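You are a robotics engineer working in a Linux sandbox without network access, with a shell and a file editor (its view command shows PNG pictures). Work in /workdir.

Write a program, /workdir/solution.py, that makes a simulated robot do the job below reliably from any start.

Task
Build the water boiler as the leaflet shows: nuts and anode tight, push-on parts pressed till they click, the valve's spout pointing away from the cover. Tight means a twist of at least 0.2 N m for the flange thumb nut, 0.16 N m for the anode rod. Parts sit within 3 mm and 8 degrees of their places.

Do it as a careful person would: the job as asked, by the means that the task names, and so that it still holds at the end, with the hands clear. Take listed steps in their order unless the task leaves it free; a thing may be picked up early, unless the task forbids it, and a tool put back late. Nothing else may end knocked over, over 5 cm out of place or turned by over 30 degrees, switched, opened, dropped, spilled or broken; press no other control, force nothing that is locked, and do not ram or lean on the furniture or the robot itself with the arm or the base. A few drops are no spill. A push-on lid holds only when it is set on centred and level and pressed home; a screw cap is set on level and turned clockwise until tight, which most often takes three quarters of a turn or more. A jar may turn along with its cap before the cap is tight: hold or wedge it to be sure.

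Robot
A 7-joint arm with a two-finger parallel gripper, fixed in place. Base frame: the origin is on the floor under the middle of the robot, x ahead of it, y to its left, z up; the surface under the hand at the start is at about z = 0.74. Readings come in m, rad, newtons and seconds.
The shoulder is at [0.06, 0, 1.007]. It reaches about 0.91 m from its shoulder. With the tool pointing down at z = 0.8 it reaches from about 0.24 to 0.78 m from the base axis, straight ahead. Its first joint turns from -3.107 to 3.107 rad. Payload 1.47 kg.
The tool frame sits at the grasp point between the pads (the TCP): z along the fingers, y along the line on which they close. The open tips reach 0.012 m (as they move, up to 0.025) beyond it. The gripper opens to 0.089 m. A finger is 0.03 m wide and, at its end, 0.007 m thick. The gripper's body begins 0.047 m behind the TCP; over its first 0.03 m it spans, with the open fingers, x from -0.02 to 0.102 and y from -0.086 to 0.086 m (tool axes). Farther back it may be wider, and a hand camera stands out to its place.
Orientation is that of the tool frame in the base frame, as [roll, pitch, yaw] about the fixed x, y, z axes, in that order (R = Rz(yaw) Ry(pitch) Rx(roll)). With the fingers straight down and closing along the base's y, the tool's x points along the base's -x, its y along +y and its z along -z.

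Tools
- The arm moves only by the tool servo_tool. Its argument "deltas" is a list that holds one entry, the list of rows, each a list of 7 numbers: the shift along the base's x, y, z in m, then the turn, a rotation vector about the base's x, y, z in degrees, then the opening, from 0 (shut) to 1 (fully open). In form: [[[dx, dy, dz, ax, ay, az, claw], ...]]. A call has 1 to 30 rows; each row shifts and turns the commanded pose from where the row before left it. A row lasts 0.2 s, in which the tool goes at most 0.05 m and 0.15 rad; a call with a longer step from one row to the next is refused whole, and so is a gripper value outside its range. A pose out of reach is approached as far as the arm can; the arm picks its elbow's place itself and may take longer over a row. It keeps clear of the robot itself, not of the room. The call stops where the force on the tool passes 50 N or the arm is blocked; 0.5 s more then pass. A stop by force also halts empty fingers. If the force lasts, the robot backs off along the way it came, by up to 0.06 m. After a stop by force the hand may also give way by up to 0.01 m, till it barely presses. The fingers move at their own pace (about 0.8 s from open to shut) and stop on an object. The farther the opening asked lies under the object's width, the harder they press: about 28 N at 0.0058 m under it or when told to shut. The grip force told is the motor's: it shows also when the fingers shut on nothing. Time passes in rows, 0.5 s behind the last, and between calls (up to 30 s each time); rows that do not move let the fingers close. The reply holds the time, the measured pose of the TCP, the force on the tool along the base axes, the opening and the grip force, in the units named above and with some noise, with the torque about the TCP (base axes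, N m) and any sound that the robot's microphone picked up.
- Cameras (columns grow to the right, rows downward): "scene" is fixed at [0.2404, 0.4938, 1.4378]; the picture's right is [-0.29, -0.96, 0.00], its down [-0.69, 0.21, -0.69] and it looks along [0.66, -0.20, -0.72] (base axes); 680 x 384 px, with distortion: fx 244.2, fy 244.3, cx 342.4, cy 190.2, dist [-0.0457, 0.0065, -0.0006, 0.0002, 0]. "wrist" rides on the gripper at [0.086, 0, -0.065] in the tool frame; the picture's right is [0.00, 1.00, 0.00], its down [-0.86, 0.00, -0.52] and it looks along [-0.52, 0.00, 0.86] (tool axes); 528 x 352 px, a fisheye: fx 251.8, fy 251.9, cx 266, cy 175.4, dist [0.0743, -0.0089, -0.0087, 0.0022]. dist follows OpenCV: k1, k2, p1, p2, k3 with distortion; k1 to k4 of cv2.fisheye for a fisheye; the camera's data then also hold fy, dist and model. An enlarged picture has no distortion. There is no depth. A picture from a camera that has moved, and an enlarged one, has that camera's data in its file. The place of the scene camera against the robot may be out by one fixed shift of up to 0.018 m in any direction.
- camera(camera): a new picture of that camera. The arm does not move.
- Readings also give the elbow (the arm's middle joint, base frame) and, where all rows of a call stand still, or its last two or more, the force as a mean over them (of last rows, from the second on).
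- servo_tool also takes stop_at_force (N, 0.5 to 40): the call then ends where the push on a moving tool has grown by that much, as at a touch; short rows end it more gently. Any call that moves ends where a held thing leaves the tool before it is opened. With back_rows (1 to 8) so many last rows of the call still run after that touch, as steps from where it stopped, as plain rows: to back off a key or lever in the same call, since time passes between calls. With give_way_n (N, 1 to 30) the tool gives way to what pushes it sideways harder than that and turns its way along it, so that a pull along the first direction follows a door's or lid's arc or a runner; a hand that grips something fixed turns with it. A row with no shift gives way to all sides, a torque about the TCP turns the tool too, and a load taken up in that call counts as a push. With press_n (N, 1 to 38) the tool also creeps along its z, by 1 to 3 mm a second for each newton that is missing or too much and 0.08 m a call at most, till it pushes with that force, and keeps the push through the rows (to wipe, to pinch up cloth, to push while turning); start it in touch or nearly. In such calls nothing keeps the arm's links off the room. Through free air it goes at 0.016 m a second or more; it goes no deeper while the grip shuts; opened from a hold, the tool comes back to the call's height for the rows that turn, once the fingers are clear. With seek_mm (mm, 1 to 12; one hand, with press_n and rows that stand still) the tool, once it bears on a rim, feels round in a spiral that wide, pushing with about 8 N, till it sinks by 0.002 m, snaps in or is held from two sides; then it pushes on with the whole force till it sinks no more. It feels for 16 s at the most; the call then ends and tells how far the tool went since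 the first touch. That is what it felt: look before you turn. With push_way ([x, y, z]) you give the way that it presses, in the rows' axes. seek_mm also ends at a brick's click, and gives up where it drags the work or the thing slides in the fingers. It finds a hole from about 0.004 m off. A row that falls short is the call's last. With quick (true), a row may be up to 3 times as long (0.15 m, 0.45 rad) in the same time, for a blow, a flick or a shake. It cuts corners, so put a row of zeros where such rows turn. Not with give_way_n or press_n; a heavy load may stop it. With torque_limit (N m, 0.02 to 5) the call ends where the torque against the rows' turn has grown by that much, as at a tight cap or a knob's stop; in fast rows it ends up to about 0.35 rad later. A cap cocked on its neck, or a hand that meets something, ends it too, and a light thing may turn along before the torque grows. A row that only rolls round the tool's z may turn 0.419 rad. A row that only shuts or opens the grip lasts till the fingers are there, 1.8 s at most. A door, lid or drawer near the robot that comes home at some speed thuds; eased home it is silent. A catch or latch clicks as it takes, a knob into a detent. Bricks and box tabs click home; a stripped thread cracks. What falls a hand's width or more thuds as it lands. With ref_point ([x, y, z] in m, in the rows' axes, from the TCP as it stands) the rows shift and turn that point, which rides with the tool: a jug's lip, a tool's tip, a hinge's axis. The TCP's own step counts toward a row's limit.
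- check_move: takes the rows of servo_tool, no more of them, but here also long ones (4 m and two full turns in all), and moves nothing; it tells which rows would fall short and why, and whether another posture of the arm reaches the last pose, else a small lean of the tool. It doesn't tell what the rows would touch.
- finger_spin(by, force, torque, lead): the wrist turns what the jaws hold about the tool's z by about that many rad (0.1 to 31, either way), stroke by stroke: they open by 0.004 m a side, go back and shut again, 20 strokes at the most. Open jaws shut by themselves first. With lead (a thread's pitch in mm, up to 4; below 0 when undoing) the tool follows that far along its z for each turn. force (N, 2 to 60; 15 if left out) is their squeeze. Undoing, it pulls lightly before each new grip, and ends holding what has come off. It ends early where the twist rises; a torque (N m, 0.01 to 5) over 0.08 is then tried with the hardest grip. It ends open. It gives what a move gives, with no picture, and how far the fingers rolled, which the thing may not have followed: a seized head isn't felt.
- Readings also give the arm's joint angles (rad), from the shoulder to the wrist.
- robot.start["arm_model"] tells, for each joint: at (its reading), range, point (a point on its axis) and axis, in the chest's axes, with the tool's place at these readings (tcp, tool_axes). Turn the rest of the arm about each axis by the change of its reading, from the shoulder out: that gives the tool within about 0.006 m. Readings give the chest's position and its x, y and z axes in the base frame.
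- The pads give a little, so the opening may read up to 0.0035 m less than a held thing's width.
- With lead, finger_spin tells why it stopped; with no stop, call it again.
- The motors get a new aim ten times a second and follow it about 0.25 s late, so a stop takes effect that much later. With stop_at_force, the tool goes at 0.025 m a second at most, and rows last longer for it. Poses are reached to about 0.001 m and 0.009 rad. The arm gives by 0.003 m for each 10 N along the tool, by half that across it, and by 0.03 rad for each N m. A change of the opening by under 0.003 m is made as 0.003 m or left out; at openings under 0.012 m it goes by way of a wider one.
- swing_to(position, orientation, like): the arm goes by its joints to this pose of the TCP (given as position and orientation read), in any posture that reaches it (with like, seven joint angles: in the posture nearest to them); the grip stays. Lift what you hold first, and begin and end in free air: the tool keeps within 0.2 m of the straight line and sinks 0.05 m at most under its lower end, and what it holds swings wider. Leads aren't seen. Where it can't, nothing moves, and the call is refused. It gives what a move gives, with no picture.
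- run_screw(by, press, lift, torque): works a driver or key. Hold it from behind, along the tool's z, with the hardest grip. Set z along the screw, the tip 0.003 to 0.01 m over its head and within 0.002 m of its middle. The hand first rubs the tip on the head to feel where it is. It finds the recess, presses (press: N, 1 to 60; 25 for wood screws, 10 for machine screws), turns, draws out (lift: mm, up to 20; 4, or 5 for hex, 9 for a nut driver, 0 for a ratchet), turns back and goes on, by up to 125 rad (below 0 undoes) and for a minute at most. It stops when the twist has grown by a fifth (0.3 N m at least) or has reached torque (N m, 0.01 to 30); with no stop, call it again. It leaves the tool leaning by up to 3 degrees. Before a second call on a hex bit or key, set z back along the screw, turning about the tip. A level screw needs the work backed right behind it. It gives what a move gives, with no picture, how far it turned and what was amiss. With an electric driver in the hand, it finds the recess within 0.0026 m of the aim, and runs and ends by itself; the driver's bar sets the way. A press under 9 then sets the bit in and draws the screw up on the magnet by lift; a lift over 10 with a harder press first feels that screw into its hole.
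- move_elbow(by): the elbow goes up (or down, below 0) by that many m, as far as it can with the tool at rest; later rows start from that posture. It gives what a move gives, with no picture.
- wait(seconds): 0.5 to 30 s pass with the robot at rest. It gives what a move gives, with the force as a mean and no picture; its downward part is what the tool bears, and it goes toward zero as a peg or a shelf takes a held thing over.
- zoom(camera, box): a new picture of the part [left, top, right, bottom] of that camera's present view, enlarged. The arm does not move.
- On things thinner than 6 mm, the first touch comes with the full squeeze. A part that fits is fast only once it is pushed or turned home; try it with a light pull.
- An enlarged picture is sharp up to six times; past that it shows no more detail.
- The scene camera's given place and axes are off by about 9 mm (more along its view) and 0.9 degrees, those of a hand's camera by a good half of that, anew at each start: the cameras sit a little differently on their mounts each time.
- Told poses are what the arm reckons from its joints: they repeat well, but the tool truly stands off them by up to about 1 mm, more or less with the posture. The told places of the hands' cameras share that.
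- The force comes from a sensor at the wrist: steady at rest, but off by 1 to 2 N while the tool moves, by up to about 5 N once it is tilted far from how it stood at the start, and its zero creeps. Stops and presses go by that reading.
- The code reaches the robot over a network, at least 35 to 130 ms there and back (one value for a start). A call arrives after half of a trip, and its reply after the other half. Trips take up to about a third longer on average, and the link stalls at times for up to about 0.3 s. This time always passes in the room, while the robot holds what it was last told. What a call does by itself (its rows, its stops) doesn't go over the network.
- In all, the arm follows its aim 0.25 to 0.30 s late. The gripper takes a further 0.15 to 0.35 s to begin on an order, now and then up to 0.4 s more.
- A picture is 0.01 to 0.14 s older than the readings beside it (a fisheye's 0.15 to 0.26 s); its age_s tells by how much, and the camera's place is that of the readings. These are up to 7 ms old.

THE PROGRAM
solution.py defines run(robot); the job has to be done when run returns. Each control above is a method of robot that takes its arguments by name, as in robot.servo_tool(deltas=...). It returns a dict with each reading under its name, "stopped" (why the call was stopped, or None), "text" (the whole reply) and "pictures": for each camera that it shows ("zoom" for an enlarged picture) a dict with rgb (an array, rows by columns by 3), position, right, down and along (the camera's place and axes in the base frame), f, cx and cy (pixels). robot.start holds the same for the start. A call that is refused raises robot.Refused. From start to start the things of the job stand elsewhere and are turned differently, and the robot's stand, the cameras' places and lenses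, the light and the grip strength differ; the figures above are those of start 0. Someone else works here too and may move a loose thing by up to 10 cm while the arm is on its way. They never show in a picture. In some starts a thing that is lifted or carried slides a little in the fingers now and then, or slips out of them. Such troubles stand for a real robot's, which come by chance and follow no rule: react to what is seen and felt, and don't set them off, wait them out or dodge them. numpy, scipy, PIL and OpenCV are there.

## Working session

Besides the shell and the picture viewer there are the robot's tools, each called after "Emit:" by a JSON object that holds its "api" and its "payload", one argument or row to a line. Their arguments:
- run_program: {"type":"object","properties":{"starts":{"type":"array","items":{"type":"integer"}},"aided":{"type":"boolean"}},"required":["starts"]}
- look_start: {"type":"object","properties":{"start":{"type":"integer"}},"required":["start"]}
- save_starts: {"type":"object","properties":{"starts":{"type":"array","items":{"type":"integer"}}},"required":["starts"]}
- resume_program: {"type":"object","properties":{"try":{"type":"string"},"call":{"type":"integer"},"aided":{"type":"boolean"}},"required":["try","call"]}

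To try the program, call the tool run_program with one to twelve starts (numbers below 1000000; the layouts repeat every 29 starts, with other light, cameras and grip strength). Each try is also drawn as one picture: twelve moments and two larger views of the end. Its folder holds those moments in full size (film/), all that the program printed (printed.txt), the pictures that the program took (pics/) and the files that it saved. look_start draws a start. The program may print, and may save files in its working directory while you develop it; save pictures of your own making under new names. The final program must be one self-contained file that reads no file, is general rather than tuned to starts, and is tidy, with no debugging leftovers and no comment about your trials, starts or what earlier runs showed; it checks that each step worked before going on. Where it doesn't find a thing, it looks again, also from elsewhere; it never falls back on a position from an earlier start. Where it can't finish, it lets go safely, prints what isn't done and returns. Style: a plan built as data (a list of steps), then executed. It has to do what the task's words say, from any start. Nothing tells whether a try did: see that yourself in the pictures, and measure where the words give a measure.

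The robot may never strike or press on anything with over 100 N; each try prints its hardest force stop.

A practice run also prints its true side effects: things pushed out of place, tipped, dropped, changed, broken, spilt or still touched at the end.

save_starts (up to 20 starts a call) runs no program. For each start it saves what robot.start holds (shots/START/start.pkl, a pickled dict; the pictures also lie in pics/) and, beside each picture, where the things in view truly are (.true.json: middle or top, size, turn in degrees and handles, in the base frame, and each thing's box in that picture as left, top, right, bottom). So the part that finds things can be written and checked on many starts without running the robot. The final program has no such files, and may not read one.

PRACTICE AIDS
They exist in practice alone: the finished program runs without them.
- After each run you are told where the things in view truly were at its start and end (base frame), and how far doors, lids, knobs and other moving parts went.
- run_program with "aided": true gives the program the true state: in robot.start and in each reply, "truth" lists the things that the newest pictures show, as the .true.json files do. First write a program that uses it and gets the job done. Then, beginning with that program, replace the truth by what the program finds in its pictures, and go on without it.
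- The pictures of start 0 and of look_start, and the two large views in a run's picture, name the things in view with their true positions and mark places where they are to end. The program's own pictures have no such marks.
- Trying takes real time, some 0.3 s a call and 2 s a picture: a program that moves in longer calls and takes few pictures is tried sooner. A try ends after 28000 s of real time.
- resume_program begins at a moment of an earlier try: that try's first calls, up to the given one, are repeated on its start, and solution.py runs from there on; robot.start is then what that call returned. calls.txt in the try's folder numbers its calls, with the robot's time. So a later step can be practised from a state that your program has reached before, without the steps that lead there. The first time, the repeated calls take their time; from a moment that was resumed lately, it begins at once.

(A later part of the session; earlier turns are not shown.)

```bash
cd /workdir && cat src/60_find.py src/25_colours.py
```

```text
# ---------------------------------------------------------------- finding things

CELL, GRID_CORNER, GRID = 2 * MM, np.array([-0.6, -1.1]), np.array([950, 1150])


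def cell_of(points):
    return np.clip(np.rint((points[..., :2] - GRID_CORNER) / CELL), 0, GRID - 1).astype(int)


def place_of(cells):
    return GRID_CORNER + CELL * np.asarray(cells)


def cells_inside(corners):
    return cv2.fillConvexPoly(np.zeros(GRID, np.uint8), np.int32(np.rint((corners - GRID_CORNER) / CELL))[:, ::-1].copy(), 1)


def distance_to_zero(cells):
    return cv2.distanceTransform(np.uint8(cells), cv2.DIST_L2, 5) * CELL


class TopView:
    """The table as seen from straight above, put together from several pictures."""

    def __init__(self, pictures):
        self.pictures = pictures
        self.unexplained = [np.full(p.likeness["table"].shape, 255, np.uint8) for p in pictures]
        for picture, mask in zip(pictures, self.unexplained):
            self.blank(picture, mask, hand_at(picture.width).shape, picture.tool)

    @staticmethod
    def blank(picture, mask, shape, pose):
        for skin in shape.skins:
            points = apply(pose, skin)
            points = points[(points - picture.eye) @ picture.camera[:3, 2] > 0.02]
            if len(points):
                cv2.fillConvexPoly(mask, cv2.convexHull(np.int32(np.rint(picture.project(points) / 2))), 0)

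    def explain(self, shape, pose):
        """Leaves the pixels of a known thing out of all later searches."""
        for picture, mask in zip(self.pictures, self.unexplained):
            self.blank(picture, mask, shape, pose)

    def layer(self, colour, z):
        """How like a colour the level plane at height z looks, by cells along x and y."""
        sums = np.zeros((*GRID, 2), np.float32)
        for picture, mask in zip(self.pictures, self.unexplained):
            rows, columns = picture.rgb.shape[:2]
            corners = picture.on_plane([(0, 0), (columns, 0), (0, rows), (columns, rows)], z)[:, :2]
            cells = cell_of(corners)
            low, size = cells.min(0), np.ptp(cells, axis=0)
            if size.min() > 0:
                plane = np.column_stack([(0, CELL, 0), (CELL, 0, 0), np.r_[place_of(low), z] - picture.eye])
                lens = np.array([[picture.f, 0, picture.centre[0]], [0, picture.f, picture.centre[1]], [0, 0, 2]])
                sums[low[0]:low[0] + size[0], low[1]:low[1] + size[1]] += cv2.warpPerspective(
                    np.dstack([picture.likeness[colour] & mask, mask]), lens @ picture.camera[:3, :3].T @ plane,
                    (int(size[1]), int(size[0])), flags=cv2.INTER_LINEAR | cv2.WARP_INVERSE_MAP)
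        return sums[..., 0] / np.maximum(sums[..., 1], 255)

    def guesses(self, thing, rest, area, count):
        """The likeliest poses in the area of a thing that lies in some way, each with its score."""
        patches, anchor, yaws = pattern(thing.shape, rest)
        size = thing.shape.reach / CELL
        stride = max(1, int(size / 20))
        layers = [self.layer(patch.colour, TABLE_Z + patch.height) for patch in patches]
        likely = (cv2.blur(layers[0], (2 * stride + 1,) * 2) * area)[::stride, ::stride]
        cells = np.argwhere(likely > 0.2)
        cells = cells[np.argsort(-likely[tuple(cells.T)])[:30000]] * stride
        index = cells @ [GRID[1], 1]

        def score(index, yaw, every):
            product = 1.0
            for layer, patch in zip(layers, patches):
                steps = np.rint(patch.probes[::every] @ turn(z=yaw)[:2, :2].T / CELL).astype(int) @ [GRID[1], 1]
                shown = layer.take(index[:, None] + steps, mode="clip") @ patch.signs[::every] * every
                product = product * np.maximum(0.95 * shown + 0.05, 0.02) ** patch.weight
            return product

        scores = np.zeros((len(cells), len(yaws)))
        for k, yaw in enumerate(yaws):
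            best = np.argsort(-score(index, yaw, 6))[:10000 // len(yaws)]
            scores[best, k] = score(index[best], yaw, 1)
        if thing.kind == "leaflet":
            scores *= np.abs(wrap(yaws - heading(place_of(cells).T)[:, None])) < 40 * DEG
        found = []
        while len(found) < count and scores.size and scores.max() > 0.12:
            best, k = np.unravel_index(scores.argmax(), scores.shape)
            found.append((scores[best, k], standing_at(*place_of(cells[best]), yaw=yaws[k]) @ anchor))
            near = norm(cells - cells[best]) < max(0.6 * size, 8)
            scores[np.ix_(near, np.abs(wrap(yaws - yaws[k])) < 2)] = 0
        return found


@dataclass
class Patch:
    """An area of one colour. Probes with a sign below zero lie just outside it, where the colour should end."""
    colour: str
    height: float
    probes: np.ndarray
    signs: np.ndarray
    weight: float


@functools.lru_cache(maxsize=None)
def pattern(shape, rest):
    """A lying thing from above: its patches, its pose at them, and the turns that are worth trying."""
    pose = resting(shape, rest)
    axis, step = np.linspace(*(1.15 * shape.reach + 10 * MM) * np.array([-1, 1]), 121, retstep=True)
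    flat = np.stack(np.meshgrid(axis, axis, indexing="ij"), -1).reshape(-1, 2)
    heights, which = shape.from_above(pose, flat)
    colours = np.array([s.colour for s in shape.solids] + [""])[which]
    bands = np.rint((heights - np.median(heights[which >= 0])) / 0.04)

    def depth(mask):
        return ndimage.distance_transform_edt(mask.reshape(121, 121)).ravel() * step

    def telling(mask):
        return np.sqrt(mask.sum()) * (0.1 if colours[mask][0] == "wood" else 1)

    masks = [(colours == c) & (bands == b) for c, b in sorted(set(zip(colours, bands))) if c]
    masks = [mask for mask in masks if mask.sum() * step ** 2 > 30 * MM ** 2 and heights[mask].mean() < 0.14]
    masks.sort(key=telling, reverse=True)
    deepest = flat[depth(masks[0]) > 0.8 * depth(masks[0]).max()]
    centre = deepest[norm(deepest - deepest.mean(0)).argmin()]
    chance, patches = np.random.default_rng(0), []
    for mask in masks:
        colour, weight = colours[mask][0], telling(mask) / sum(map(telling, masks))
        round_it = (depth(~mask) > 2 * MM) & (depth(~mask) < 6 * MM + 0.1 * shape.reach) & (colours != colour) & (colour != "table")
        probes = np.vstack([chance.choice(flat[m], 60) for m in (mask, round_it) if m.any()]) - centre
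        patches.append(Patch(colour, heights[mask].mean(), probes, np.repeat([1, -0.8], 60)[:len(probes)] / 60, weight))
    turned = rest[0] % 180 or shape is SHAPES["valve"] or any(isinstance(s, Block) for s in shape.solids)
    yaws = np.linspace(0, 2 * np.pi, int(np.clip(shape.reach / MM, 20, 72)) if turned else 1, endpoint=False)
    return patches, shift(*-centre) @ pose, yaws


def table_tint(pictures):
    """The yellowness and redness of the commonest warm colour in the pictures."""
    tones = np.concatenate([p.tones[::4, ::4, 1:].reshape(-1, 2) for p in pictures])
    counts, bins, _ = np.histogram2d(*tones.T, 100, [[-0.2, 0.8]] * 2, weights=np.clip(tones.sum(1), 0, 1) ** 3)
    peak = np.unravel_index(ndimage.gaussian_filter(counts, 1.5).argmax(), counts.shape)
    return np.float32([0, *(bins[list(peak)] + 0.005)])


def table_outline(view):
    """The corners of the table top."""
    bare = np.uint8(cv2.blur(view.layer("table", TABLE_Z), (5, 5)) > 0.6)
    bare = cv2.morphologyEx(bare, cv2.MORPH_OPEN, np.ones((15, 15), np.uint8))
    _, labels, stats, _ = cv2.connectedComponentsWithStats(cv2.dilate(bare, np.ones((31, 31), np.uint8)))
    if len(stats) < 2:
        raise Trouble("the table was not seen")
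    cells = np.argwhere((labels == 1 + stats[1:, cv2.CC_STAT_AREA].argmax()) & (bare > 0))
    return place_of(cv2.boxPoints(cv2.minAreaRect(np.int32(cells))))


def lying_frame(pose):
    """Level axes, with x along the heading of the pose's axis."""
    return turn(z=heading(pose[:3, 2]))


def measure(pictures, thing, pose, others, slack):
    """Fits a thing at rest, which may be slack mm from the pose; returns its pose and how sure that is."""
    shape = thing.shape
    skin = apply(pose, shape.skin[::len(shape.skin) // 60 + 1])
    others = [(s, p) for s, p in others if norm(apply(p, s.middle) - skin.mean(0)) < s.reach + shape.reach + 0.12]
    shown = sorted(((p.sees(skin, others).mean(), k) for k, p in enumerate(pictures)), reverse=True)
    pictures = [pictures[k] for share, k in shown[:3] if share > max(0.15, 0.6 * shown[0][0])]
    if not pictures:
        return pose, 0.0
    lies, swing = abs(pose[2, 2]) < 0.95, min(slack * MM / shape.reach / DEG, 12)
    swing *= lies or thing.kind != "valve"   # the spout's edges are easily mistaken for those of its shadow
    rise = 3 if thing.kind == "element" else 1.5 if lies and thing.kind in ("anode", "thermostat") else 0.7
    pose, share = fit_shape(pictures, shape, pose, (slack, slack, rise, 0, 3 * lies, swing), lying_frame(pose), others)
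    return pose, trust_from(share, colour_match(pictures, shape, pose, others))


# ---------------------------------------------------------------- colours

# Mean brightness, yellowness and redness (see Picture.tones), then the lower triangle of their spread.
COLOURS = {
    "black": (3.67, -0.24, -0.11, 0.34, -0.02, 0.06, -0.02, 0.03, 0.03),
    "blue": (4.27, -0.86, -0.56, 0.29, 0.01, 0.07, -0.02, 0.09, 0.04),
    "brass": (4.82, 0.23, 0.05, 0.34, -0.1, 0.07, -0.07, 0.03, 0.03),
    "brown": (3.75, 0.02, 0.34, 0.41, 0.0, 0.07, -0.04, 0.03, 0.06),
    "copper": (4.35, 0.21, 0.41, 0.26, -0.06, 0.09, -0.07, 0.07, 0.04),
    "floor": (4.82, -0.15, -0.08, 0.21, -0.01, 0.02, -0.01, 0.0, 0.02),
    "green": (4.61, 0.15, -0.65, 0.33, -0.04, 0.04, -0.04, -0.02, 0.09),
    "grey": (4.77, -0.29, -0.16, 0.28, -0.02, 0.03, -0.02, 0.02, 0.02),
    "hole": (3.13, -0.07, 0.06, 0.51, 0.1, 0.17, 0.03, 0.13, 0.07),
    "orange": (4.71, 0.55, 0.38, 0.27, -0.08, 0.15, -0.08, 0.05, 0.04),
    "red": (3.93, -0.16, 0.93, 0.31, -0.03, 0.05, -0.09, -0.03, 0.11),
    "steel": (5.22, -0.27, -0.15, 0.24, -0.01, 0.03, -0.01, 0.01, 0.02),
    "table": (4.82, -0.01, 0.0, 0.26, -0.02, 0.03, -0.02, 0.01, 0.02),
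    "white": (5.23, -0.23, -0.13, 0.23, -0.02, 0.03, -0.02, 0.02, 0.02),
    "wood": (4.8, 0.07, 0.07, 0.3, -0.04, 0.04, -0.04, 0.02, 0.02),
    "zinc": (4.69, -0.16, -0.11, 0.32, -0.04, 0.04, -0.03, 0.02, 0.02),
}
```

```bash
cd /workdir && for f in runs/02[367]_*/log.txt runs/019*/log.txt; do echo -n "${f:5:14} "; grep -h "^survey tank" $f | sed -e 's/ thermostat.*//; s/survey//'; done | awk '{printf "%s %s %s %s %s | ", $1,$3,$5,$6,$7; if(NR%2==0)print ""}' | sed -e 's/_start/:/g; s/\/lo*//g; s/leaflet/L/g; s/element/E/g'; python3 - <<'E'
exec(open('dev.py').read())
D=pickle.load(open('keep/027_start126/rec.pkl','rb'))
ev=[(r['n'],r['things']) for r in D['rec'] if 'things' in r]+[(r['pics'][0][0],r['things']) for r in D['stud'] if r.get('pics')]
last=None
for n,th in sorted(ev,key=lambda e:e[0]):
    s=' '.join(f"{k} {p[:3,3].round(3) if p is not None else None} {heading(p[:3,0])/DEG if p is not None else 0:.0f} {t:.2f}" for k,p,t in th if k in('rack','stand'))
    if s!=last: print(n,s)
    last=s
for f in glob.glob('shots/10/pics/*.true.json'):
    for t in json.load(open(f)):
        if 'holder' in t['name']: print(t['name'],t['centre'],t['yaw'])
E
```

```text
023:1g L:0.94 E:0.93 rack:0.82 stand:0.48 | 023:2g L:0.90 E:0.93 rack:0.81 stand:0.48 | 
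023:21 L:0.95 E:0.94 rack:0.70 stand:0.48 | 023:22 L:0.93 E:0.87 rack:0.79 stand:0.48 | 
023:23 L:0.77 E:0.67 rack:0.72 stand:0.48 | 023:25 L:0.91 E:0.75 rack:0.74 stand:0.48 | 
023:26 L:0.88 E:0.91 rack:0.85 stand:0.48 | 023:28 L:0.86 E:0.92 rack:0.74 stand:0.48 | 
023:3g L:0.89 E:0.97 rack:0.71 stand:0.48 | 023:4g L:0.62 E:0.70 rack:0.78 stand:0.48 | 
023:5g L:0.88 E:0.85 rack:0.62 stand:0.48 | 023:6g L:0.88 E:0.91 rack:0.79 stand:0.48 | 
026:2g L:0.91 E:0.93 rack:0.86 stand:0.48 | 026:21 L:0.94 E:0.92 rack:0.72 stand:0.48 | 
026:25 L:0.91 E:0.72 rack:0.73 stand:0.48 | 026:26 L:0.89 E:0.86 rack:0.79 stand:0.48 | 
026:28 L:0.88 E:0.92 rack:0.69 stand:0.48 | 026:3g L:0.94 E:0.97 rack:0.73 stand:0.48 | 
026:5g L:0.89 E:0.89 rack:0.65 stand:0.48 | 026:9g L:0.92 E:0.91 rack:0.84 stand:0.48 | 
027:116 L:0.87 E:0.89 rack:0.71 stand:0.48 | 027:123 L:0.79 E:0.84 rack:0.60 stand:0.48 | 
027:125 L:0.87 E:0.89 rack:0.82 stand:0.48 | 027:126 L:0.86 E:0.86 rack:0.72 stand:0.48 | 
027:127 L:0.71 E:0.74 rack:0.53 stand:0.48 | 027:128 L:0.91 E:0.85 rack:0.81 stand:0.48 | 
027:129 L:0.87 E:0.85 rack:0.80 stand:0.48 | 027:130 L:0.83 E:0.82 rack:0.85 stand:0.48 | 
027:134 L:0.93 E:0.90 rack:0.74 stand:0.48 | 027:136 L:0.61 E:0.95 rack:0.63 stand:0.48 | 
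027:137 L:0.94 E:0.91 rack:0.70 stand:0.48 | 027:140 L:0.89 E:0.94 rack:0.79 stand:0.48 | 
019:11 L:0.90 E:0.91 rack:0.73 stand:0.00 | 019:12 L:0.89 E:0.87 rack:0.73 stand:0.00 | 
019:14 L:0.87 E:0.90 rack:0.80 stand:0.00 | 019:15 L:0.81 E:0.96 rack:0.83 stand:0.00 | 
019:16 L:0.84 E:0.90 rack:0.81 stand:0.00 | 019:17 L:0.74 E:0.97 rack:0.63 stand:0.00 | 
019:19 L:0.86 E:0.92 rack:0.66 stand:0.00 | 019:20 L:0.86 E:0.93 rack:0.72 stand:0.00 | 
019:27 L:0.84 E:0.86 rack:0.80 stand:0.00 | 019:4g L:0.63 E:0.75 rack:0.74 stand:0.00 | 
019:8g L:0.86 E:0.89 rack:0.73 stand:0.00 | 019:9g L:0.86 E:0.87 rack:0.86 stand:0.00 | 
136 rack [ 0.54  -0.319  0.74 ] -84 0.72 stand [ 0.561 -0.528  0.74 ] 75 0.48
208 rack [ 0.558 -0.222  0.742] -63 0.88 stand [ 0.561 -0.528  0.74 ] 75 0.48Traceback (most recent call last):
  File "<stdin>", line 11, in <module>
TypeError: string indices must be integers, not 'str'
```

```bash
cd /workdir && python3 trc.py 027 126 148 158 | cut -c1-170; echo; python3 trc.py 027 126 189 199 | cut -c1-170; ls runs/027_start126/film | head -20; python3 ov.py 3 0.8 027:126:148,153,190,204,230,243
```

```text
149 208 [ 0.554 -0.521  0.927] [ 0.06 -0.06 -1.  ] [-0.8   0.97 -0.03  0.71  0.03  1.37 -0.04] [-0.6 -0.5  0.5] 0.0499 0.0
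150 209 [ 0.557 -0.524  0.903] [ 0.06 -0.06 -1.  ] [-0.8   1.   -0.03  0.74  0.03  1.32 -0.04] [-0.8 -0.7  0.2] 0.0499 0.0
151 210 [ 0.557 -0.524  0.903] [ 0.06 -0.06 -1.  ] [-0.8   1.   -0.03  0.74  0.03  1.32 -0.04] [-0.6 -0.3  0.2] 0.0499 0.1
153 211 [ 0.557 -0.524  0.888] [ 0.06 -0.06 -1.  ] [-0.8   0.99 -0.04  0.78  0.04  1.28 -0.05] [-0.5 -0.1  0.7] 0.0499 0.1
154 214 [ 0.557 -0.524  0.843] [ 0.06 -0.06 -1.  ] [-0.8   1.01 -0.04  0.89  0.04  1.16 -0.05] [-0.3 -0.4  0.1] 0.0499 0.0
155 215 [ 0.557 -0.524  0.843] [ 0.06 -0.06 -1.  ] [-0.8   1.01 -0.04  0.89  0.04  1.16 -0.05] [-0.4 -0.6  0.4] 0.0259 0.0
156 216 [ 0.557 -0.524  0.843] [ 0.06 -0.06 -1.  ] [-0.8   1.01 -0.04  0.89  0.04  1.16 -0.05] [-0.5 -0.5  0.4] 0.0259 0.1
157 218 [ 0.557 -0.524  0.843] [ 0.06 -0.06 -1.  ] [-0.8   1.01 -0.04  0.89  0.04  1.16 -0.05] [-0.5 -0.4  0.4] 0.0499 0.0
158 220 [ 0.557 -0.524  0.883] [ 0.06 -0.06 -1.  ] [-0.8   0.99 -0.04  0.8   0.04  1.26 -0.05] [-0.6 -0.2  0.3] 0.0499 0.0

189 285 [ 0.438 -0.561  0.871] [ 0.56 -0.32 -0.76] [-1.24  0.54  0.28  1.84  0.85  0.24 -1.3 ] [-0.6 -0.7  0.2] 0.0499 0.0
191 286 [ 0.438 -0.561  0.856] [ 0.56 -0.32 -0.76] [-1.25  0.57  0.31  1.84  0.88  0.21 -1.34] [-0.6 -0.3 -0.1] 0.0499 0.1
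192 288 [ 0.439 -0.56   0.813] [ 0.56 -0.32 -0.76] [-1.31  0.68  0.39  1.81  0.94  0.13 -1.45] [ 1.5 -1.2  3.7] 0.0499 0.5
193 290 [ 0.438 -0.561  0.813] [ 0.56 -0.32 -0.76] [-1.32  0.68  0.4   1.82  0.95  0.12 -1.46] [-0.9  0.6  3.9] 0.0339 27.9
194 291 [ 0.438 -0.561  0.813] [ 0.56 -0.32 -0.76] [-1.32  0.68  0.4   1.82  0.95  0.12 -1.46] [-1.3  0.3  4.1] 0.0339 28.4
195 292 [ 0.438 -0.56   0.818] [ 0.56 -0.32 -0.77] [-1.3   0.66  0.38  1.82  0.93  0.14 -1.44] [-0.6 -0.5 -3.7] 0.0339 27.5
196 294 [ 0.438 -0.561  0.904] [ 0.56 -0.32 -0.76] [-1.21  0.47  0.24  1.84  0.79  0.3  -1.21] [-0.8 -0.7 -5.1] 0.0339 28.3
197 298 [ 0.556 -0.261  0.931] [ 0.35  0.15 -0.93] [-0.86  0.21  0.29  1.99  0.38  0.78 -0.94] [-0.7 -0.9  0.7] 0.0237 0.0
198 301 [ 0.556 -0.262  0.97 ] [ 0.35  0.16 -0.93] [-0.86  0.17  0.28  1.92  0.37  0.88 -0.91] [-0.4 -0.4  0. ] 0.0269 0.0
199 302 [ 0.555 -0.262  0.973] [ 0.35  0.15 -0.93] [-0.86  0.16  0.28  1.92  0.37  0.89 -0.91] [-0.4 -0.4  0.2] 0.089 0.1
00_0s.png
01_48s.png
02_100s.png
03_160s.png
04_256s.png
05_391s.png
06_596s.png
07_965s.png
08_1238s.png
09_1525s.png
10_1951s.png
11_2287s.pngTraceback (most recent call last):
  File "/workdir/ov.py", line 9, in <module>
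    k=int(n.rstrip('rf')); im=cv2.imread(pic(d,k)); im=cv2.resize(im,None,fx=sc,fy=sc,interpolation=cv2.INTER_AREA if sc<1 else cv2.INTER_CUBIC)
                                         ~~~^^^^^
  File "/workdir/mont.py", line 17, in pic
    return sorted(glob.glob(d+'/pics/*_zoom.png'),key=lambda f:int(os.path.basename(f).split('_')[0]))[z.index(n)]
                                                                                                       ~~~~~~~^^^
ValueError: 153 is not in list
```

```bash
cd /workdir && grep -n zoom runs/027_start126/calls.txt | awk -F'[: ]+' '$2>143 && $2<250{printf "%s ",$2}'; echo; python3 ov.py 3 0.75 027:126:148,152,190,230,243 && echo ok
```

```text
144 148 152 162 166 170 174 178 182 186 190 204 208 213 217 222 227 230 243 244 248 249 
ok
```

View /workdir/v/a.png

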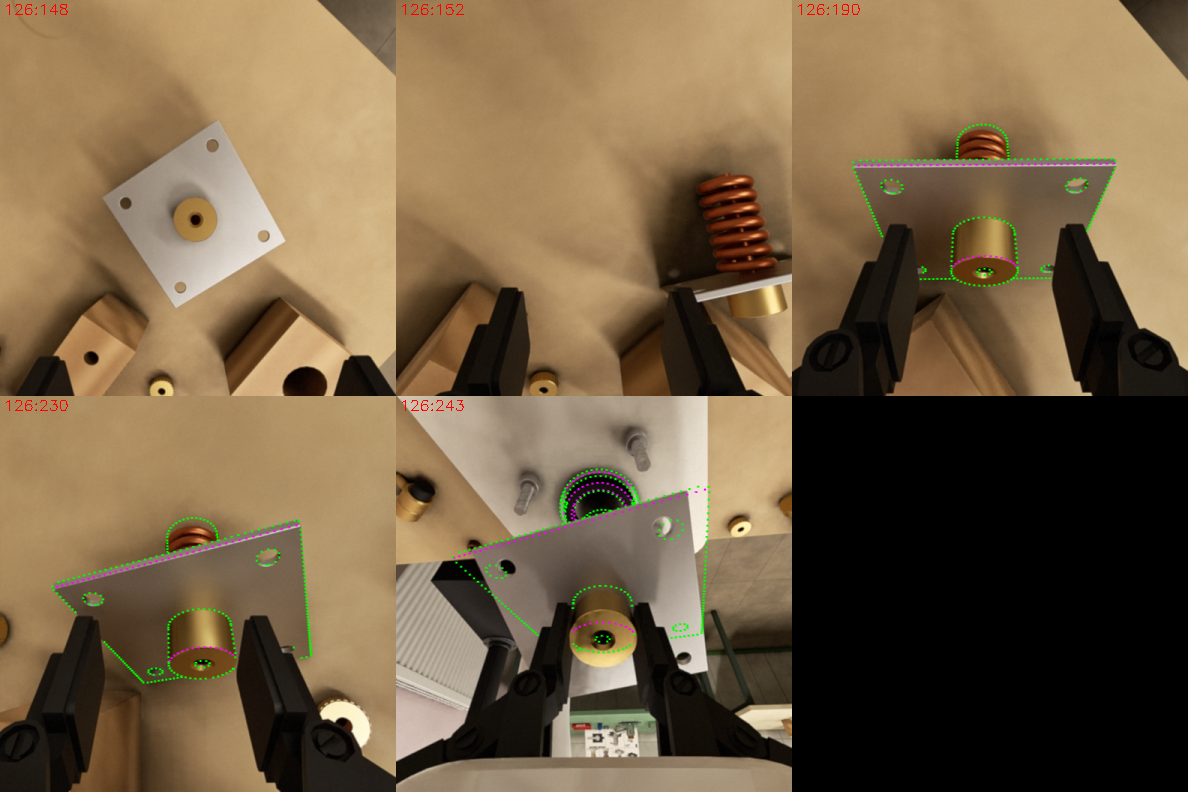

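```bash
cd /workdir && cat >> dev.py <<'E'

def survey_of(d):
    D=pickle.load(open(d+'/rec.pkl','rb')); ns=[int(l.split()[0]) for l in open(d+'/calls.txt') if 'zoom' in l]
    P=[]
    for f in sorted(glob.glob(d+'/pics/*_zoom.png'),key=lambda f:int(os.path.basename(f).split('_')[0]))[:20]:
        p=Picture(raw(f),D['told'],D['mount'],.0887,D['tint'])
        if P and abs(p.f-P[0].f)>1: break
        P.append(p)
    sc=Scene(D['shoulder'] if 'shoulder' in D else np.array([.06,0,1.007])); sc.set_table(table_outline(TopView(P)))
    sc.tank.pose,sc.tank.trust=D['things'][0][1],.9
    return D,P,sc
def true_of(start):
    out={}
    for f in glob.glob(f'/workdir/shots/{start%29}/pics/*.true.json'):
        T=json.load(open(f)); T=T if isinstance(T,list) else next(v for v in T.values() if isinstance(v,list))
        for t in T: out.setdefault(t['name'],t)
    return out
E
cat > ex/t_wood.py <<'E'
exec(open('dev.py').read())
for d in sys.argv[1:]:
    D,P,sc=survey_of('keep/'+d.replace(':','_start')); sc.search(P,set(STOCK)-{'rack','stand'})
    view=TopView(P)
    for s,p in sc.solids(): view.explain(s,p)
    line=d
    for k in('rack','stand'):
        t=sc.of_kind(k)[0]; G=view.guesses(t,UPRIGHT,sc.area,3); line+=' | '+k
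        for score,pose in G:
            p,tr=measure(P,t,pose,sc.solids(),3+min(t.shape.reach/MM/20,7)); line+=f' {p[:2,3].round(2)} {score:.2f}/{tr:.2f}'
        sc.search(P,{k})
        if t.trust: view.explain(t.shape,t.pose)
    print(line,flush=True)
E
(python3 ex/t_wood.py 027:126 027:127 027:123 027:136 027:116 027:140 > /tmp/a.txt & python3 ex/t_wood.py 023:5 023:3 026:28 027:134 027:137 027:128 > /tmp/b.txt; wait); cat /tmp/a.txt /tmp/b.txt; python3 - <<'E'
exec(open('dev.py').read())
for s in range(29):
    T=true_of(s); e=T.get('heating element'); h=T.get('element holder'); r=T.get('rod holder')
    print(s,e and e['centre'][2],e and e['tilt'],h and np.round(np.array(h['centre'])-e['centre'],3)[:2],end=' | ')
print(); print(set(k for s in range(29) for k in true_of(s)))
E
grep -h -B1 "\-> held d" runs/02[367]*/log.txt runs/019*/log.txt | grep -v "^--" | paste - - | sed -e 's/fit\[[0-9]*\] fit_held//' -e 's/ d \[.*-> held d//' | python3 -c "
import sys,re,numpy as np
for l in sys.stdin:
    v=[float(x) for x in re.findall(r'-?\d+\.\d*',l)]
    if np.linalg.norm(v[3:])>6: print(l.split('[')[0].strip(),round(np.linalg.norm(v[3:])),end='; ')"
```

```text
027:126 | rack [ 0.54 -0.32] 0.78/0.72 [ 0.54 -0.32] 0.56/0.61 [ 0.55 -0.39] 0.56/0.37 | stand [ 0.38 -0.49] 0.74/0.34 [ 0.38 -0.49] 0.74/0.34 [0.83 0.35] 0.46/0.11
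027:127 | rack [ 0.52 -0.27] 0.67/0.53 [ 0.52 -0.34] 0.49/0.31 [ 0.52 -0.27] 0.49/0.49 | stand [ 0.82 -0.61] 0.51/0.15 [ 0.74 -0.67] 0.47/0.10 [ 0.84 -0.44] 0.46/0.19
027:123 | rack [ 0.5  -0.25] 0.74/0.60 [ 0.49 -0.32] 0.55/0.31 [ 0.5  -0.25] 0.53/0.53 | stand [ 0.78 -0.61] 0.51/0.21 [ 0.69 -0.67] 0.47/0.10 [ 0.78 -0.61] 0.44/0.21
027:136 | rack [ 0.56 -0.27] 0.64/0.63 [ 0.56 -0.28] 0.54/0.58 [ 0.57 -0.33] 0.40/0.24 | stand [ 0.81 -0.64] 0.49/0.07 [ 0.9  -0.35] 0.47/0.15 [ 0.89 -0.55] 0.45/0.10
027:116 | rack [ 0.54 -0.24] 0.67/0.71 [ 0.54 -0.3 ] 0.53/0.28 [ 0.54 -0.24] 0.51/0.59 | stand [ 0.84 -0.58] 0.52/0.21 [ 0.73 -0.65] 0.47/0.05 [ 0.38 -0.65] 0.46/0.12
027:140 | rack [ 0.52 -0.29] 0.65/0.80 [ 0.52 -0.35] 0.49/0.35 [ 0.52 -0.29] 0.47/0.69 | stand [ 0.23 -0.02] 0.57/0.35 [ 0.86 -0.58] 0.52/0.21 [0.23 0.06] 0.51/0.18
023:5 | rack [ 0.53 -0.23] 0.68/0.62 [ 0.53 -0.29] 0.51/0.32 [ 0.53 -0.23] 0.51/0.55 | stand [ 0.86 -0.55] 0.56/0.24 [ 0.88 -0.35] 0.52/0.27 [ 0.75 -0.63] 0.51/0.09
023:3 | rack [ 0.55 -0.38] 0.77/0.71 [ 0.55 -0.38] 0.57/0.67 [ 0.55 -0.44] 0.55/0.43 | stand [ 0.63 -0.75] 0.50/0.10 [ 0.86 -0.53] 0.44/0.15 [ 0.63 -0.75] 0.44/0.10
026:28 | rack [0.61 0.2 ] 0.64/0.69 [0.66 0.15] 0.49/0.18 [0.62 0.2 ] 0.46/0.64 | stand [1.04 0.09] 0.53/0.08 [0.94 0.33] 0.47/0.18 [1.05 0.1 ] 0.47/0.10
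027:134 | rack [ 0.55 -0.21] 0.67/0.74 [ 0.55 -0.27] 0.54/0.31 [ 0.55 -0.21] 0.48/0.64 | stand [ 0.89 -0.51] 0.50/0.21 [ 0.89 -0.3 ] 0.49/0.22 [ 0.77 -0.59] 0.46/0.08
027:137 | rack [0.68 0.2 ] 0.70/0.70 [0.73 0.16] 0.52/0.32 [0.68 0.2 ] 0.51/0.65 | stand [1.01 0.33] 0.47/0.09 [1.   0.33] 0.43/0.11 [0.99 0.33] 0.39/0.12
027:128 | rack [ 0.58 -0.16] 0.77/0.81 [ 0.58 -0.16] 0.57/0.71 [ 0.59 -0.22] 0.53/0.43 | stand [ 0.78 -0.59] 0.46/0.08 [ 0.91 -0.5 ] 0.43/0.16 [ 0.29 -0.04] 0.43/0.10
0 0.794 0 None | 1 0.794 0 None | 2 0.794 0 None | 3 0.794 0 None | 4 0.794 0 None | 5 0.794 0 None | 6 0.794 0 None | 7 0.794 0 None | 8 0.794 0 None | 9 0.794 0 None | 10 0.787 0 None | 11 0.794 0 None | 12 0.794 0 None | 13 0.794 0 None | 14 0.794 0 None | 15 0.794 0 None | 16 0.794 0 None | 17 0.794 0 None | 18 0.794 0 None | 19 0.794 0 None | 20 0.794 0 None | 21 0.794 0 None | 22 0.794 0 None | 23 0.794 0 None | 24 0.794 0 None | 25 0.794 0 None | 26 0.794 0 None | 27 0.794 0 None | 28 0.794 0 None | 
{'insulating bush', 'anode rod', 'red pipe collar', 'thermostat knob', 'boiler tank', 'blue pipe collar', 'flange thumb nut', 'flange gasket', 'rod thermostat', 'terminal cover', 'heating element', 'anode cap'}
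anode 14; blue collar 8; lamp 35; element 28; lamp 8; 
```

```bash
cd /workdir && cat > ex/t_stand.py <<'E'
exec(open('dev.py').read())
D,P,sc=survey_of('keep/027_start126'); sc.search(P)
view=TopView(P)
for s,p in sc.solids(): view.explain(s,p)
t=sc.of_kind('stand')[0]; pose=view.guesses(t,UPRIGHT,sc.area,3)[0][1]; pose,tr=measure(P,t,pose,sc.solids(),7)
Q=sorted(P,key=lambda p:-p.sees(apply(pose,t.shape.skin)).mean())[:3]
ims=[draw(p,[(t.shape,pose),(SHAPES['rack'],sc.of_kind('rack')[0].pose)]) for p in Q]
D,P,sc=survey_of('keep/027_start127'); sc.search(P); t=sc.of_kind('rack')[0]
ims+=[draw(p,[(t.shape,t.pose)]) for p in sorted(P,key=lambda p:-p.sees(t.skin).mean())[:3]]
mont(ims,'v/a.png',3)
E
python3 ex/t_stand.py && echo ok
```

```text
ok
```

View /workdir/v/a.png

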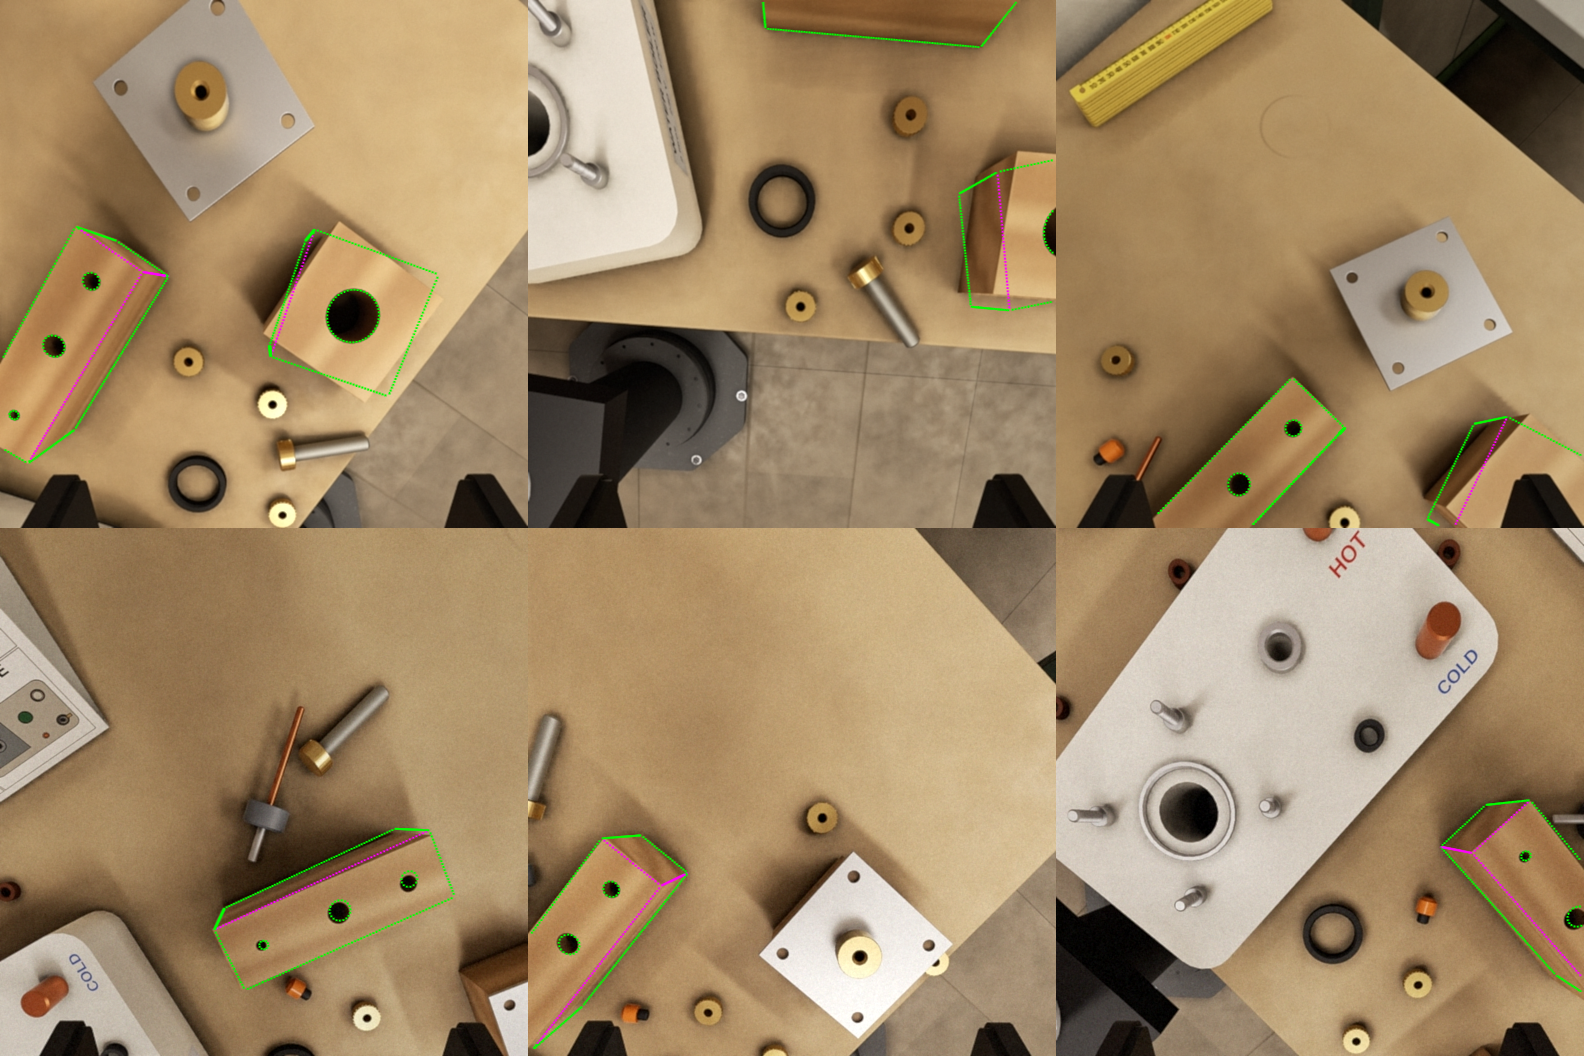

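```bash
cd /workdir && ./lg.sh 027 123 "=== valve" | grep -v "look_at\|nudge" | cut -c1-170 | tail -32; echo; ./lg.sh 027 129 "=== thermo" "did not go" | grep -v "look_at\|nudge" | cut -c1-170 | head -24
```

```text
 fit[1087] spout_error gasket d [ 0.4 -0.2 -1.2] [0. 0. 0.] 0.88
 SPOUT[1088] -2.0
 fit[1091] looks_home valve d [0.1 0. 4. ] [ 0.6 0.5 -0.2] 0.88
 LOOKS HOME valve False
 STUDY[1116] valve views 5 trust 0.93 at [ 0.438 -0.072 0.887] tilt 0 
 ON PLACE 118.5 0.9283197661976755
TROUBLE[1116] the valve does not sit as it should ['g', 'build', 'persist', '<lambda>', 'attempt']
valve: the valve does not sit as it should.
 STUDY[1144] valve views 5 trust 0.92 at [ 0.438 -0.071 0.887] tilt 0 
 ON PLACE 118.4 0.921972768843678
 take[1148] valve at [ 0.438 -0.072 0.885] tilt 0 lean 0 0 roll 0.0 cost 0.8 w 30.0 46.0 grip [ 0. 0. 46.3] 
 fit[1155] take valve d [0.1 0.9 0.3] [ 0. -0. -0.] 0.7
 held w 0.03 27.3 f [ 3.6 -1.4 -5.4] q [-0.72 -0.25 0.54 2.44 0.16 0.92 1.37]
 fit[1167] fit_held valve d [-0.1 -0.4 1. ] [0.2 0.1 0.1] 0.87
 fit[1167] sight gasket d [0.4 0.4 0.3] [ 0. -0. 0.] 0.85
 [1170] sv {'stop_at_force': 5} f [-0.7, 0.6, 1.0] w 0.03 27.2 | stopped in row 5 touch
 foot [121. -47.9 126.9]
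 [1171] sv {'stop_at_force': 5} f [-0.1, 0.5, -4.0] w 0.03 26.8 | stopped in row 3 touch
 foot [120.7 -48.6 124.5]
 [1172] sv {'stop_at_force': 5} f [-0.3, 0.0, -3.7] w 0.03 27.4 | stopped in row 3 touch
 foot [120.8 -48.8 123. ]
 release[1172] foot [120.8 -48.8 123. ] tilt 0.4 f [-0.3 0. -3.7] 
 fit[1178] spout_error gasket d [ 0.2 -0.1 3.2] [0. 0. 0.] 0.9
 SPOUT[1179] -0.5
 [1184] sv {'stop_at_force': 5} f [-0.5, 0.3, 1.0] w 0.0 23.0 | stopped in row 11 touch
 [1191] sv {} f [-3.5, 1.7, 19.7] w 0.0 22.1 | heard: snap 
 fit[1197] looks_home valve d [-0. -0.1 -0.7] [ 0. -0. 1.9] 0.88
 LOOKS HOME valve True
 fit[1202] spout_error gasket d [ 0.2 0. -5.9] [0. 0. 0.] 0.89
 SPOUT[1203] -0.5
The valve is in place.
The boiler is built.

=== thermostat [488] t 1503.9 cpu 78
 STUDY[518] thermostat views 5 trust 0.80 at [0.559 0.126 0.759] tilt 90 
 take[518] thermostat at [0.559 0.126 0.759] tilt 90 lean 0 0 roll -0.17 cost 0.9 w 37.0 53.0 grip [-95.1 0. 20.4] 
 fit[522] take thermostat d [-0.7 0. -0.5] [ 0.3 -0.4 -0.1] 0.76
 held w 0.0381 27.1 f [ 0.4 -0.4 -1.7] q [-0.01 0.53 0.24 1.87 0.05 0.82 -0.46]
 fit[532] fit_held thermostat d [-0.4 -1.4 -0.9] [ 0.1 -0. -0.1] 0.77
 [534] sv {'stop_at_force': 4} f [0.1, -0.4, -0.7] w 0.0381 27.2 | stopped in row 4 touch
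 foot [ 393. -177. 17.7]
 release[534] foot [ 393. -177. 17.7] tilt 89.9 f [ 0.1 -0.4 -0.7] 
 STUDY[565] thermostat views 5 trust 0.84 at [0.601 0.021 0.759] tilt 90 
 take[565] thermostat at [0.601 0.021 0.759] tilt 90 lean 40 -50 roll -0.17 cost 4.5 w 37.0 53.0 grip [69.3 0. 79.5] 
 fit[569] take thermostat d [ 0.2 0.3 -0.7] [ 0.8 -0. -0. ] 0.82
 held w 0.0381 28.1 f [ 0. 0. -1.4] q [ 0.31 0.6 0.05 1.85 -0.89 1.04 2.59]
 fit[579] fit_held thermostat d [ 0.4 -1.8 -0.2] [-3.1 -1.1 0. ] 0.78
 fit[579] sight gasket d [-0. -0. 0.2] [-0. 0. -0.] 0.59
 [582] sv {'stop_at_force': 5} f [-0.1, 0.0, -0.4] w 0.0381 27.3 | stopped in row 3 touch
 foot [-69.5 -0.9 137.8]
 [583] sv {'stop_at_force': 5} f [-0.1, -0.3, -0.2] w 0.0381 27.4 | stopped in row 2 touch
 foot [-69.7 -0.7 137.8]
 [584] sv {'press_n': 8, 'seek_mm': 3} f [0.5, 1.7, 6.5] w 0.0381 27.8 | went: [0.0024, -0.0029, -0.0004] 
 [586] sv {'stop_at_force': 5} f [0.1, 0.4, -0.6] w 0.0381 27.5 | stopped in row 2 touch
 foot [-65.3 -1.7 136.8]
 [587] sv {'press_n': 8, 'seek_mm': 3} f [-1.9, -2.5, 7.6] w 0.0381 27.3 | went: [0.0, 0.0018, -0.0002] 
 fit[593] fit_held thermostat d [ 0.3 -1.3 1.1] [ 3.1 0.8 -0.7] 0.81
```

```bash
cd /workdir && for a in 123:454 125:231 134:272 136:1066 140:419 140:497 127:566 134:494; do s=${a%:*}; n=${a#*:}; echo "--- $a"; ./lg.sh 027 $s | grep -v "^[a-z ]*: the\|look_at" | grep -B2 -A2 "TROUBLE\[$n\]" | grep -v TROUBLE | cut -c1-150; python3 trc.py 027 $s $((n-1)) $((n-1)) | cut -c1-160; done; python3 trc.py 027 134 486 495
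```

```text
--- 123:454
 take[445] anode at [ 0.609 -0.13 0.752] tilt 81 lean -10 -10 roll 0.16 cost 3.2 w 12.8 28.8 grip [ 0. -82.6 34.5] 
 fit[449] take anode d [-0.4 0.7 -0.7] [ 1.4 -1.5 1.1] 0.77
 STUDY[478] anode views 5 trust 0.76 at [ 0.606 -0.135 0.752] tilt 85 
 take[478] anode at [ 0.606 -0.135 0.752] tilt 85 lean 0 0 roll -0.34 cost 4.8 w 29.2 45.2 grip [93.3 0. 27.9] 
453 1296 [ 0.588 -0.156  0.792] [-0.23  0.02 -0.97] [-0.15  0.66 -0.15  1.61  0.05  1.11  0.52] [-0.2 -0.4  2.7] 0.0039 0.0
--- 125:231
 take[222] bush at [0.074 0.519 0.746] tilt 0 lean 0 0 roll 0.0 cost 1.1 w 17.7 33.7 grip [ 0. -0. 27.9] 
 fit[226] take bush d [0.2 1. 1.4] [ 0. 0. -0.] 0.91
 STUDY[254] bush views 5 trust 0.93 at [0.129 0.492 0.746] tilt 0 
 take[254] bush at [0.129 0.492 0.746] tilt 0 lean 0 0 roll -0.0 cost 1.4 w 17.7 33.7 grip [-8. 0. 26.9] 
230 323 [0.074 0.52  0.768] [-0.  0. -1.] [ 1.51  0.47  0.04  2.04 -0.02  0.63 -0.01] [-0.5  0.2 -0.2] 0.0092 0.1
--- 134:272
 take[263] bush at [0.359 0.416 0.746] tilt 0 lean 0 0 roll 0.0 cost 1.1 w 17.7 33.7 grip [-0. -0. 27.9] 
 fit[267] take bush d [0.7 0.3 0.9] [ 0. 0. -0.] 0.9
 STUDY[296] bush views 5 trust 0.89 at [0.443 0.382 0.746] tilt 0 
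 take[296] bush at [0.443 0.382 0.746] tilt 0 lean 0 0 roll -0.0 cost 1.4 w 17.7 33.7 grip [-0. 0. 27.9] 
271 381 [0.36  0.416 0.768] [ 0. -0. -1.] [ 0.99  0.45 -0.05  2.07  0.04  0.62 -0.3 ] [0.1 0.2 0.5] 0.0096 0.0
--- 136:1066
 take[1057] anode cap at [0.379 0.117 0.753] tilt 0 lean 0 0 roll 0.0 cost 0.7 w 38.0 54.0 grip [ 0. -0. 33.7] 
 fit[1061] take anode cap d [1. 0.1 0.9] [0. 0. 0.] 0.75
 STUDY[1096] anode cap views 5 trust 0.91 at [0.361 0.165 0.754] tilt 0 
 take[1096] anode cap at [0.361 0.165 0.754] tilt 0 lean 0 0 roll 0.0 cost 0.6 w 38.0 54.0 grip [-0. -0. 33.7] 
1065 2500 [0.38  0.117 0.774] [ 0.  0. -1.] [ 0.24 -0.    0.11  2.72  0.    0.43 -1.05] [-0.5  0.3  0.5] 0.0301 0.1
--- 140:419
 take[410] nut at [ 0.395 -0.229 0.747] tilt 0 lean 0 0 roll 0.0 cost 0.9 w 26.6 42.6 grip [-0. 0. 26.8] 
 fit[414] take nut d [0.2 0.1 0.8] [ 0. 0. -0.] 0.81
 STUDY[446] nut views 5 trust 0.91 at [ 0.326 -0.235 0.748] tilt 0 
 take[446] nut at [ 0.326 -0.235 0.748] tilt 0 lean 0 0 roll 0.0 cost 0.9 w 26.6 42.6 grip [-0. -0. 26.8] 
418 1062 [ 0.396 -0.228  0.767] [ 0.  0. -1.] [-1.    0.21  0.38  2.48 -0.16  0.47  0.56] [0.  0.2 0.2] 0.0188 0.0
--- 140:497
 take[488] anode at [ 0.553 -0.052 0.754] tilt 81 lean -10 -10 roll -0.16 cost 3.8 w 12.8 28.8 grip [-0. 82.6 34.5] 
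 fit[492] take anode d [ 1.5 -0.6 1. ] [-0.1 -0. -2.5] 0.9
 STUDY[522] anode views 5 trust 0.87 at [ 0.554 -0.051 0.752] tilt 85 
 take[522] anode at [ 0.554 -0.051 0.752] tilt 85 lean -10 -10 roll -0.1 cost 5.7 w 12.8 28.8 grip [-0. 82.6 34.5] 
496 1352 [ 0.566 -0.022  0.793] [-0.14  0.18 -0.97] [-0.1   0.47 -0.    1.92  0.21  0.92 -0.09] [0.5 0.1 0.2] 0.0056 0.0
--- 127:566
 fit[564] take anode d [0.6 0.4 0.1] [ 1.8 -0. 0.7] 0.8
 [566] sv {'stop_at_force': 7} f [0.9, 1.1, -0.1] w 0.0456 0.0 | stopped in row 10 touch
 STUDY[590] anode views 5 trust 0.79 at [ 0.701 -0.181 0.751] tilt 85 
 take[590] anode at [ 0.701 -0.181 0.751] tilt 85 lean 50 -35 roll -0.0 cost 5.7 w 29.2 45.2 grip [43.6 0. 87.9] 
565 1409 [ 0.7   -0.13   0.815] [ 0.01 -0.77 -0.64] [ 0.34  0.91 -0.41  1.4  -0.66  1.03  2.01] [ 0.7  1.2 -0.2] 0.0456 0.0
--- 134:494
 [487] sv {} f [0.4, -0.2, -0.8] w 0.0376 0.0 | out of reach, approached as far as the arm can: row 1 (row 1: the arm would meet the robot's body; sho
 [491] sv {} f [0.4, -0.1, -0.8] w 0.0376 0.1 | out of reach, approached as far as the arm can: row 1 (row 1: the arm would meet the robot's body; sho
 STUDY[534] anode views 5 trust 0.78 at [ 0.276 -0.111 0.747] tilt 89 
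 take[534] anode at [ 0.276 -0.111 0.747] tilt 89 lean -20 -24 roll 0.0 cost 3.2 w 29.2 45.2 grip [86.1 0. -4.7] 
493 1321 [ 0.225 -0.126  1.012] [ 0.83  0.27 -0.49] [-0.5  -2.   -1.15  2.98 -0.39  1.37 -0.65] [ 0.4 -0.3 -0.8] 0.0376 0.1
486 1315 [ 0.225 -0.126  1.012] [ 0.83  0.27 -0.49] [-0.5  -2.   -1.15  2.98 -0.39  1.37 -0.65] [ 0.4 -0.4 -0.7] 0.0376 0.0
487 1316 [ 0.225 -0.126  1.012] [ 0.83  0.27 -0.49] [-0.5  -2.   -1.15  2.98 -0.39  1.37 -0.65] [ 0.4 -0.2 -0.8] 0.0376 0.0
488 1316 [ 0.225 -0.126  1.012] [ 0.83  0.27 -0.49] [-0.5  -2.   -1.15  2.98 -0.39  1.37 -0.65] [ 0.4 -0.2 -0.8] 0.0376 0.1
489 1317 [ 0.225 -0.126  1.012] [ 0.83  0.27 -0.49] [-0.5  -2.   -1.15  2.98 -0.39  1.37 -0.65] [ 0.5 -0.2 -0.8] 0.0376 0.0
490 1318 [ 0.225 -0.126  1.012] [ 0.83  0.27 -0.49] [-0.5  -2.   -1.15  2.98 -0.39  1.37 -0.65] [ 0.4 -0.3 -0.6] 0.0376 0.1
491 1319 [ 0.225 -0.126  1.012] [ 0.83  0.27 -0.49] [-0.5  -2.   -1.15  2.98 -0.39  1.37 -0.65] [ 0.4 -0.1 -0.8] 0.0376 0.1
492 1320 [ 0.225 -0.126  1.012] [ 0.83  0.27 -0.49] [-0.5  -2.   -1.15  2.98 -0.39  1.37 -0.65] [ 0.4 -0.3 -0.8] 0.0376 0.1
493 1321 [ 0.225 -0.126  1.012] [ 0.83  0.27 -0.49] [-0.5  -2.   -1.15  2.98 -0.39  1.37 -0.65] [ 0.4 -0.3 -0.8] 0.0376 0.1
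494 1322 [ 0.225 -0.126  1.012] [ 0.83  0.27 -0.49] [-0.5  -2.   -1.15  2.98 -0.39  1.37 -0.65] [ 0.4 -0.4 -0.8] 0.0376 0.1
495 1324 [ 0.225 -0.126  1.051] [ 0.83  0.27 -0.49] [-0.44 -1.85 -0.93  2.92 -0.17  1.3  -0.7 ] [ 0.5 -0.2 -0.9] 0.0376 0.0
```

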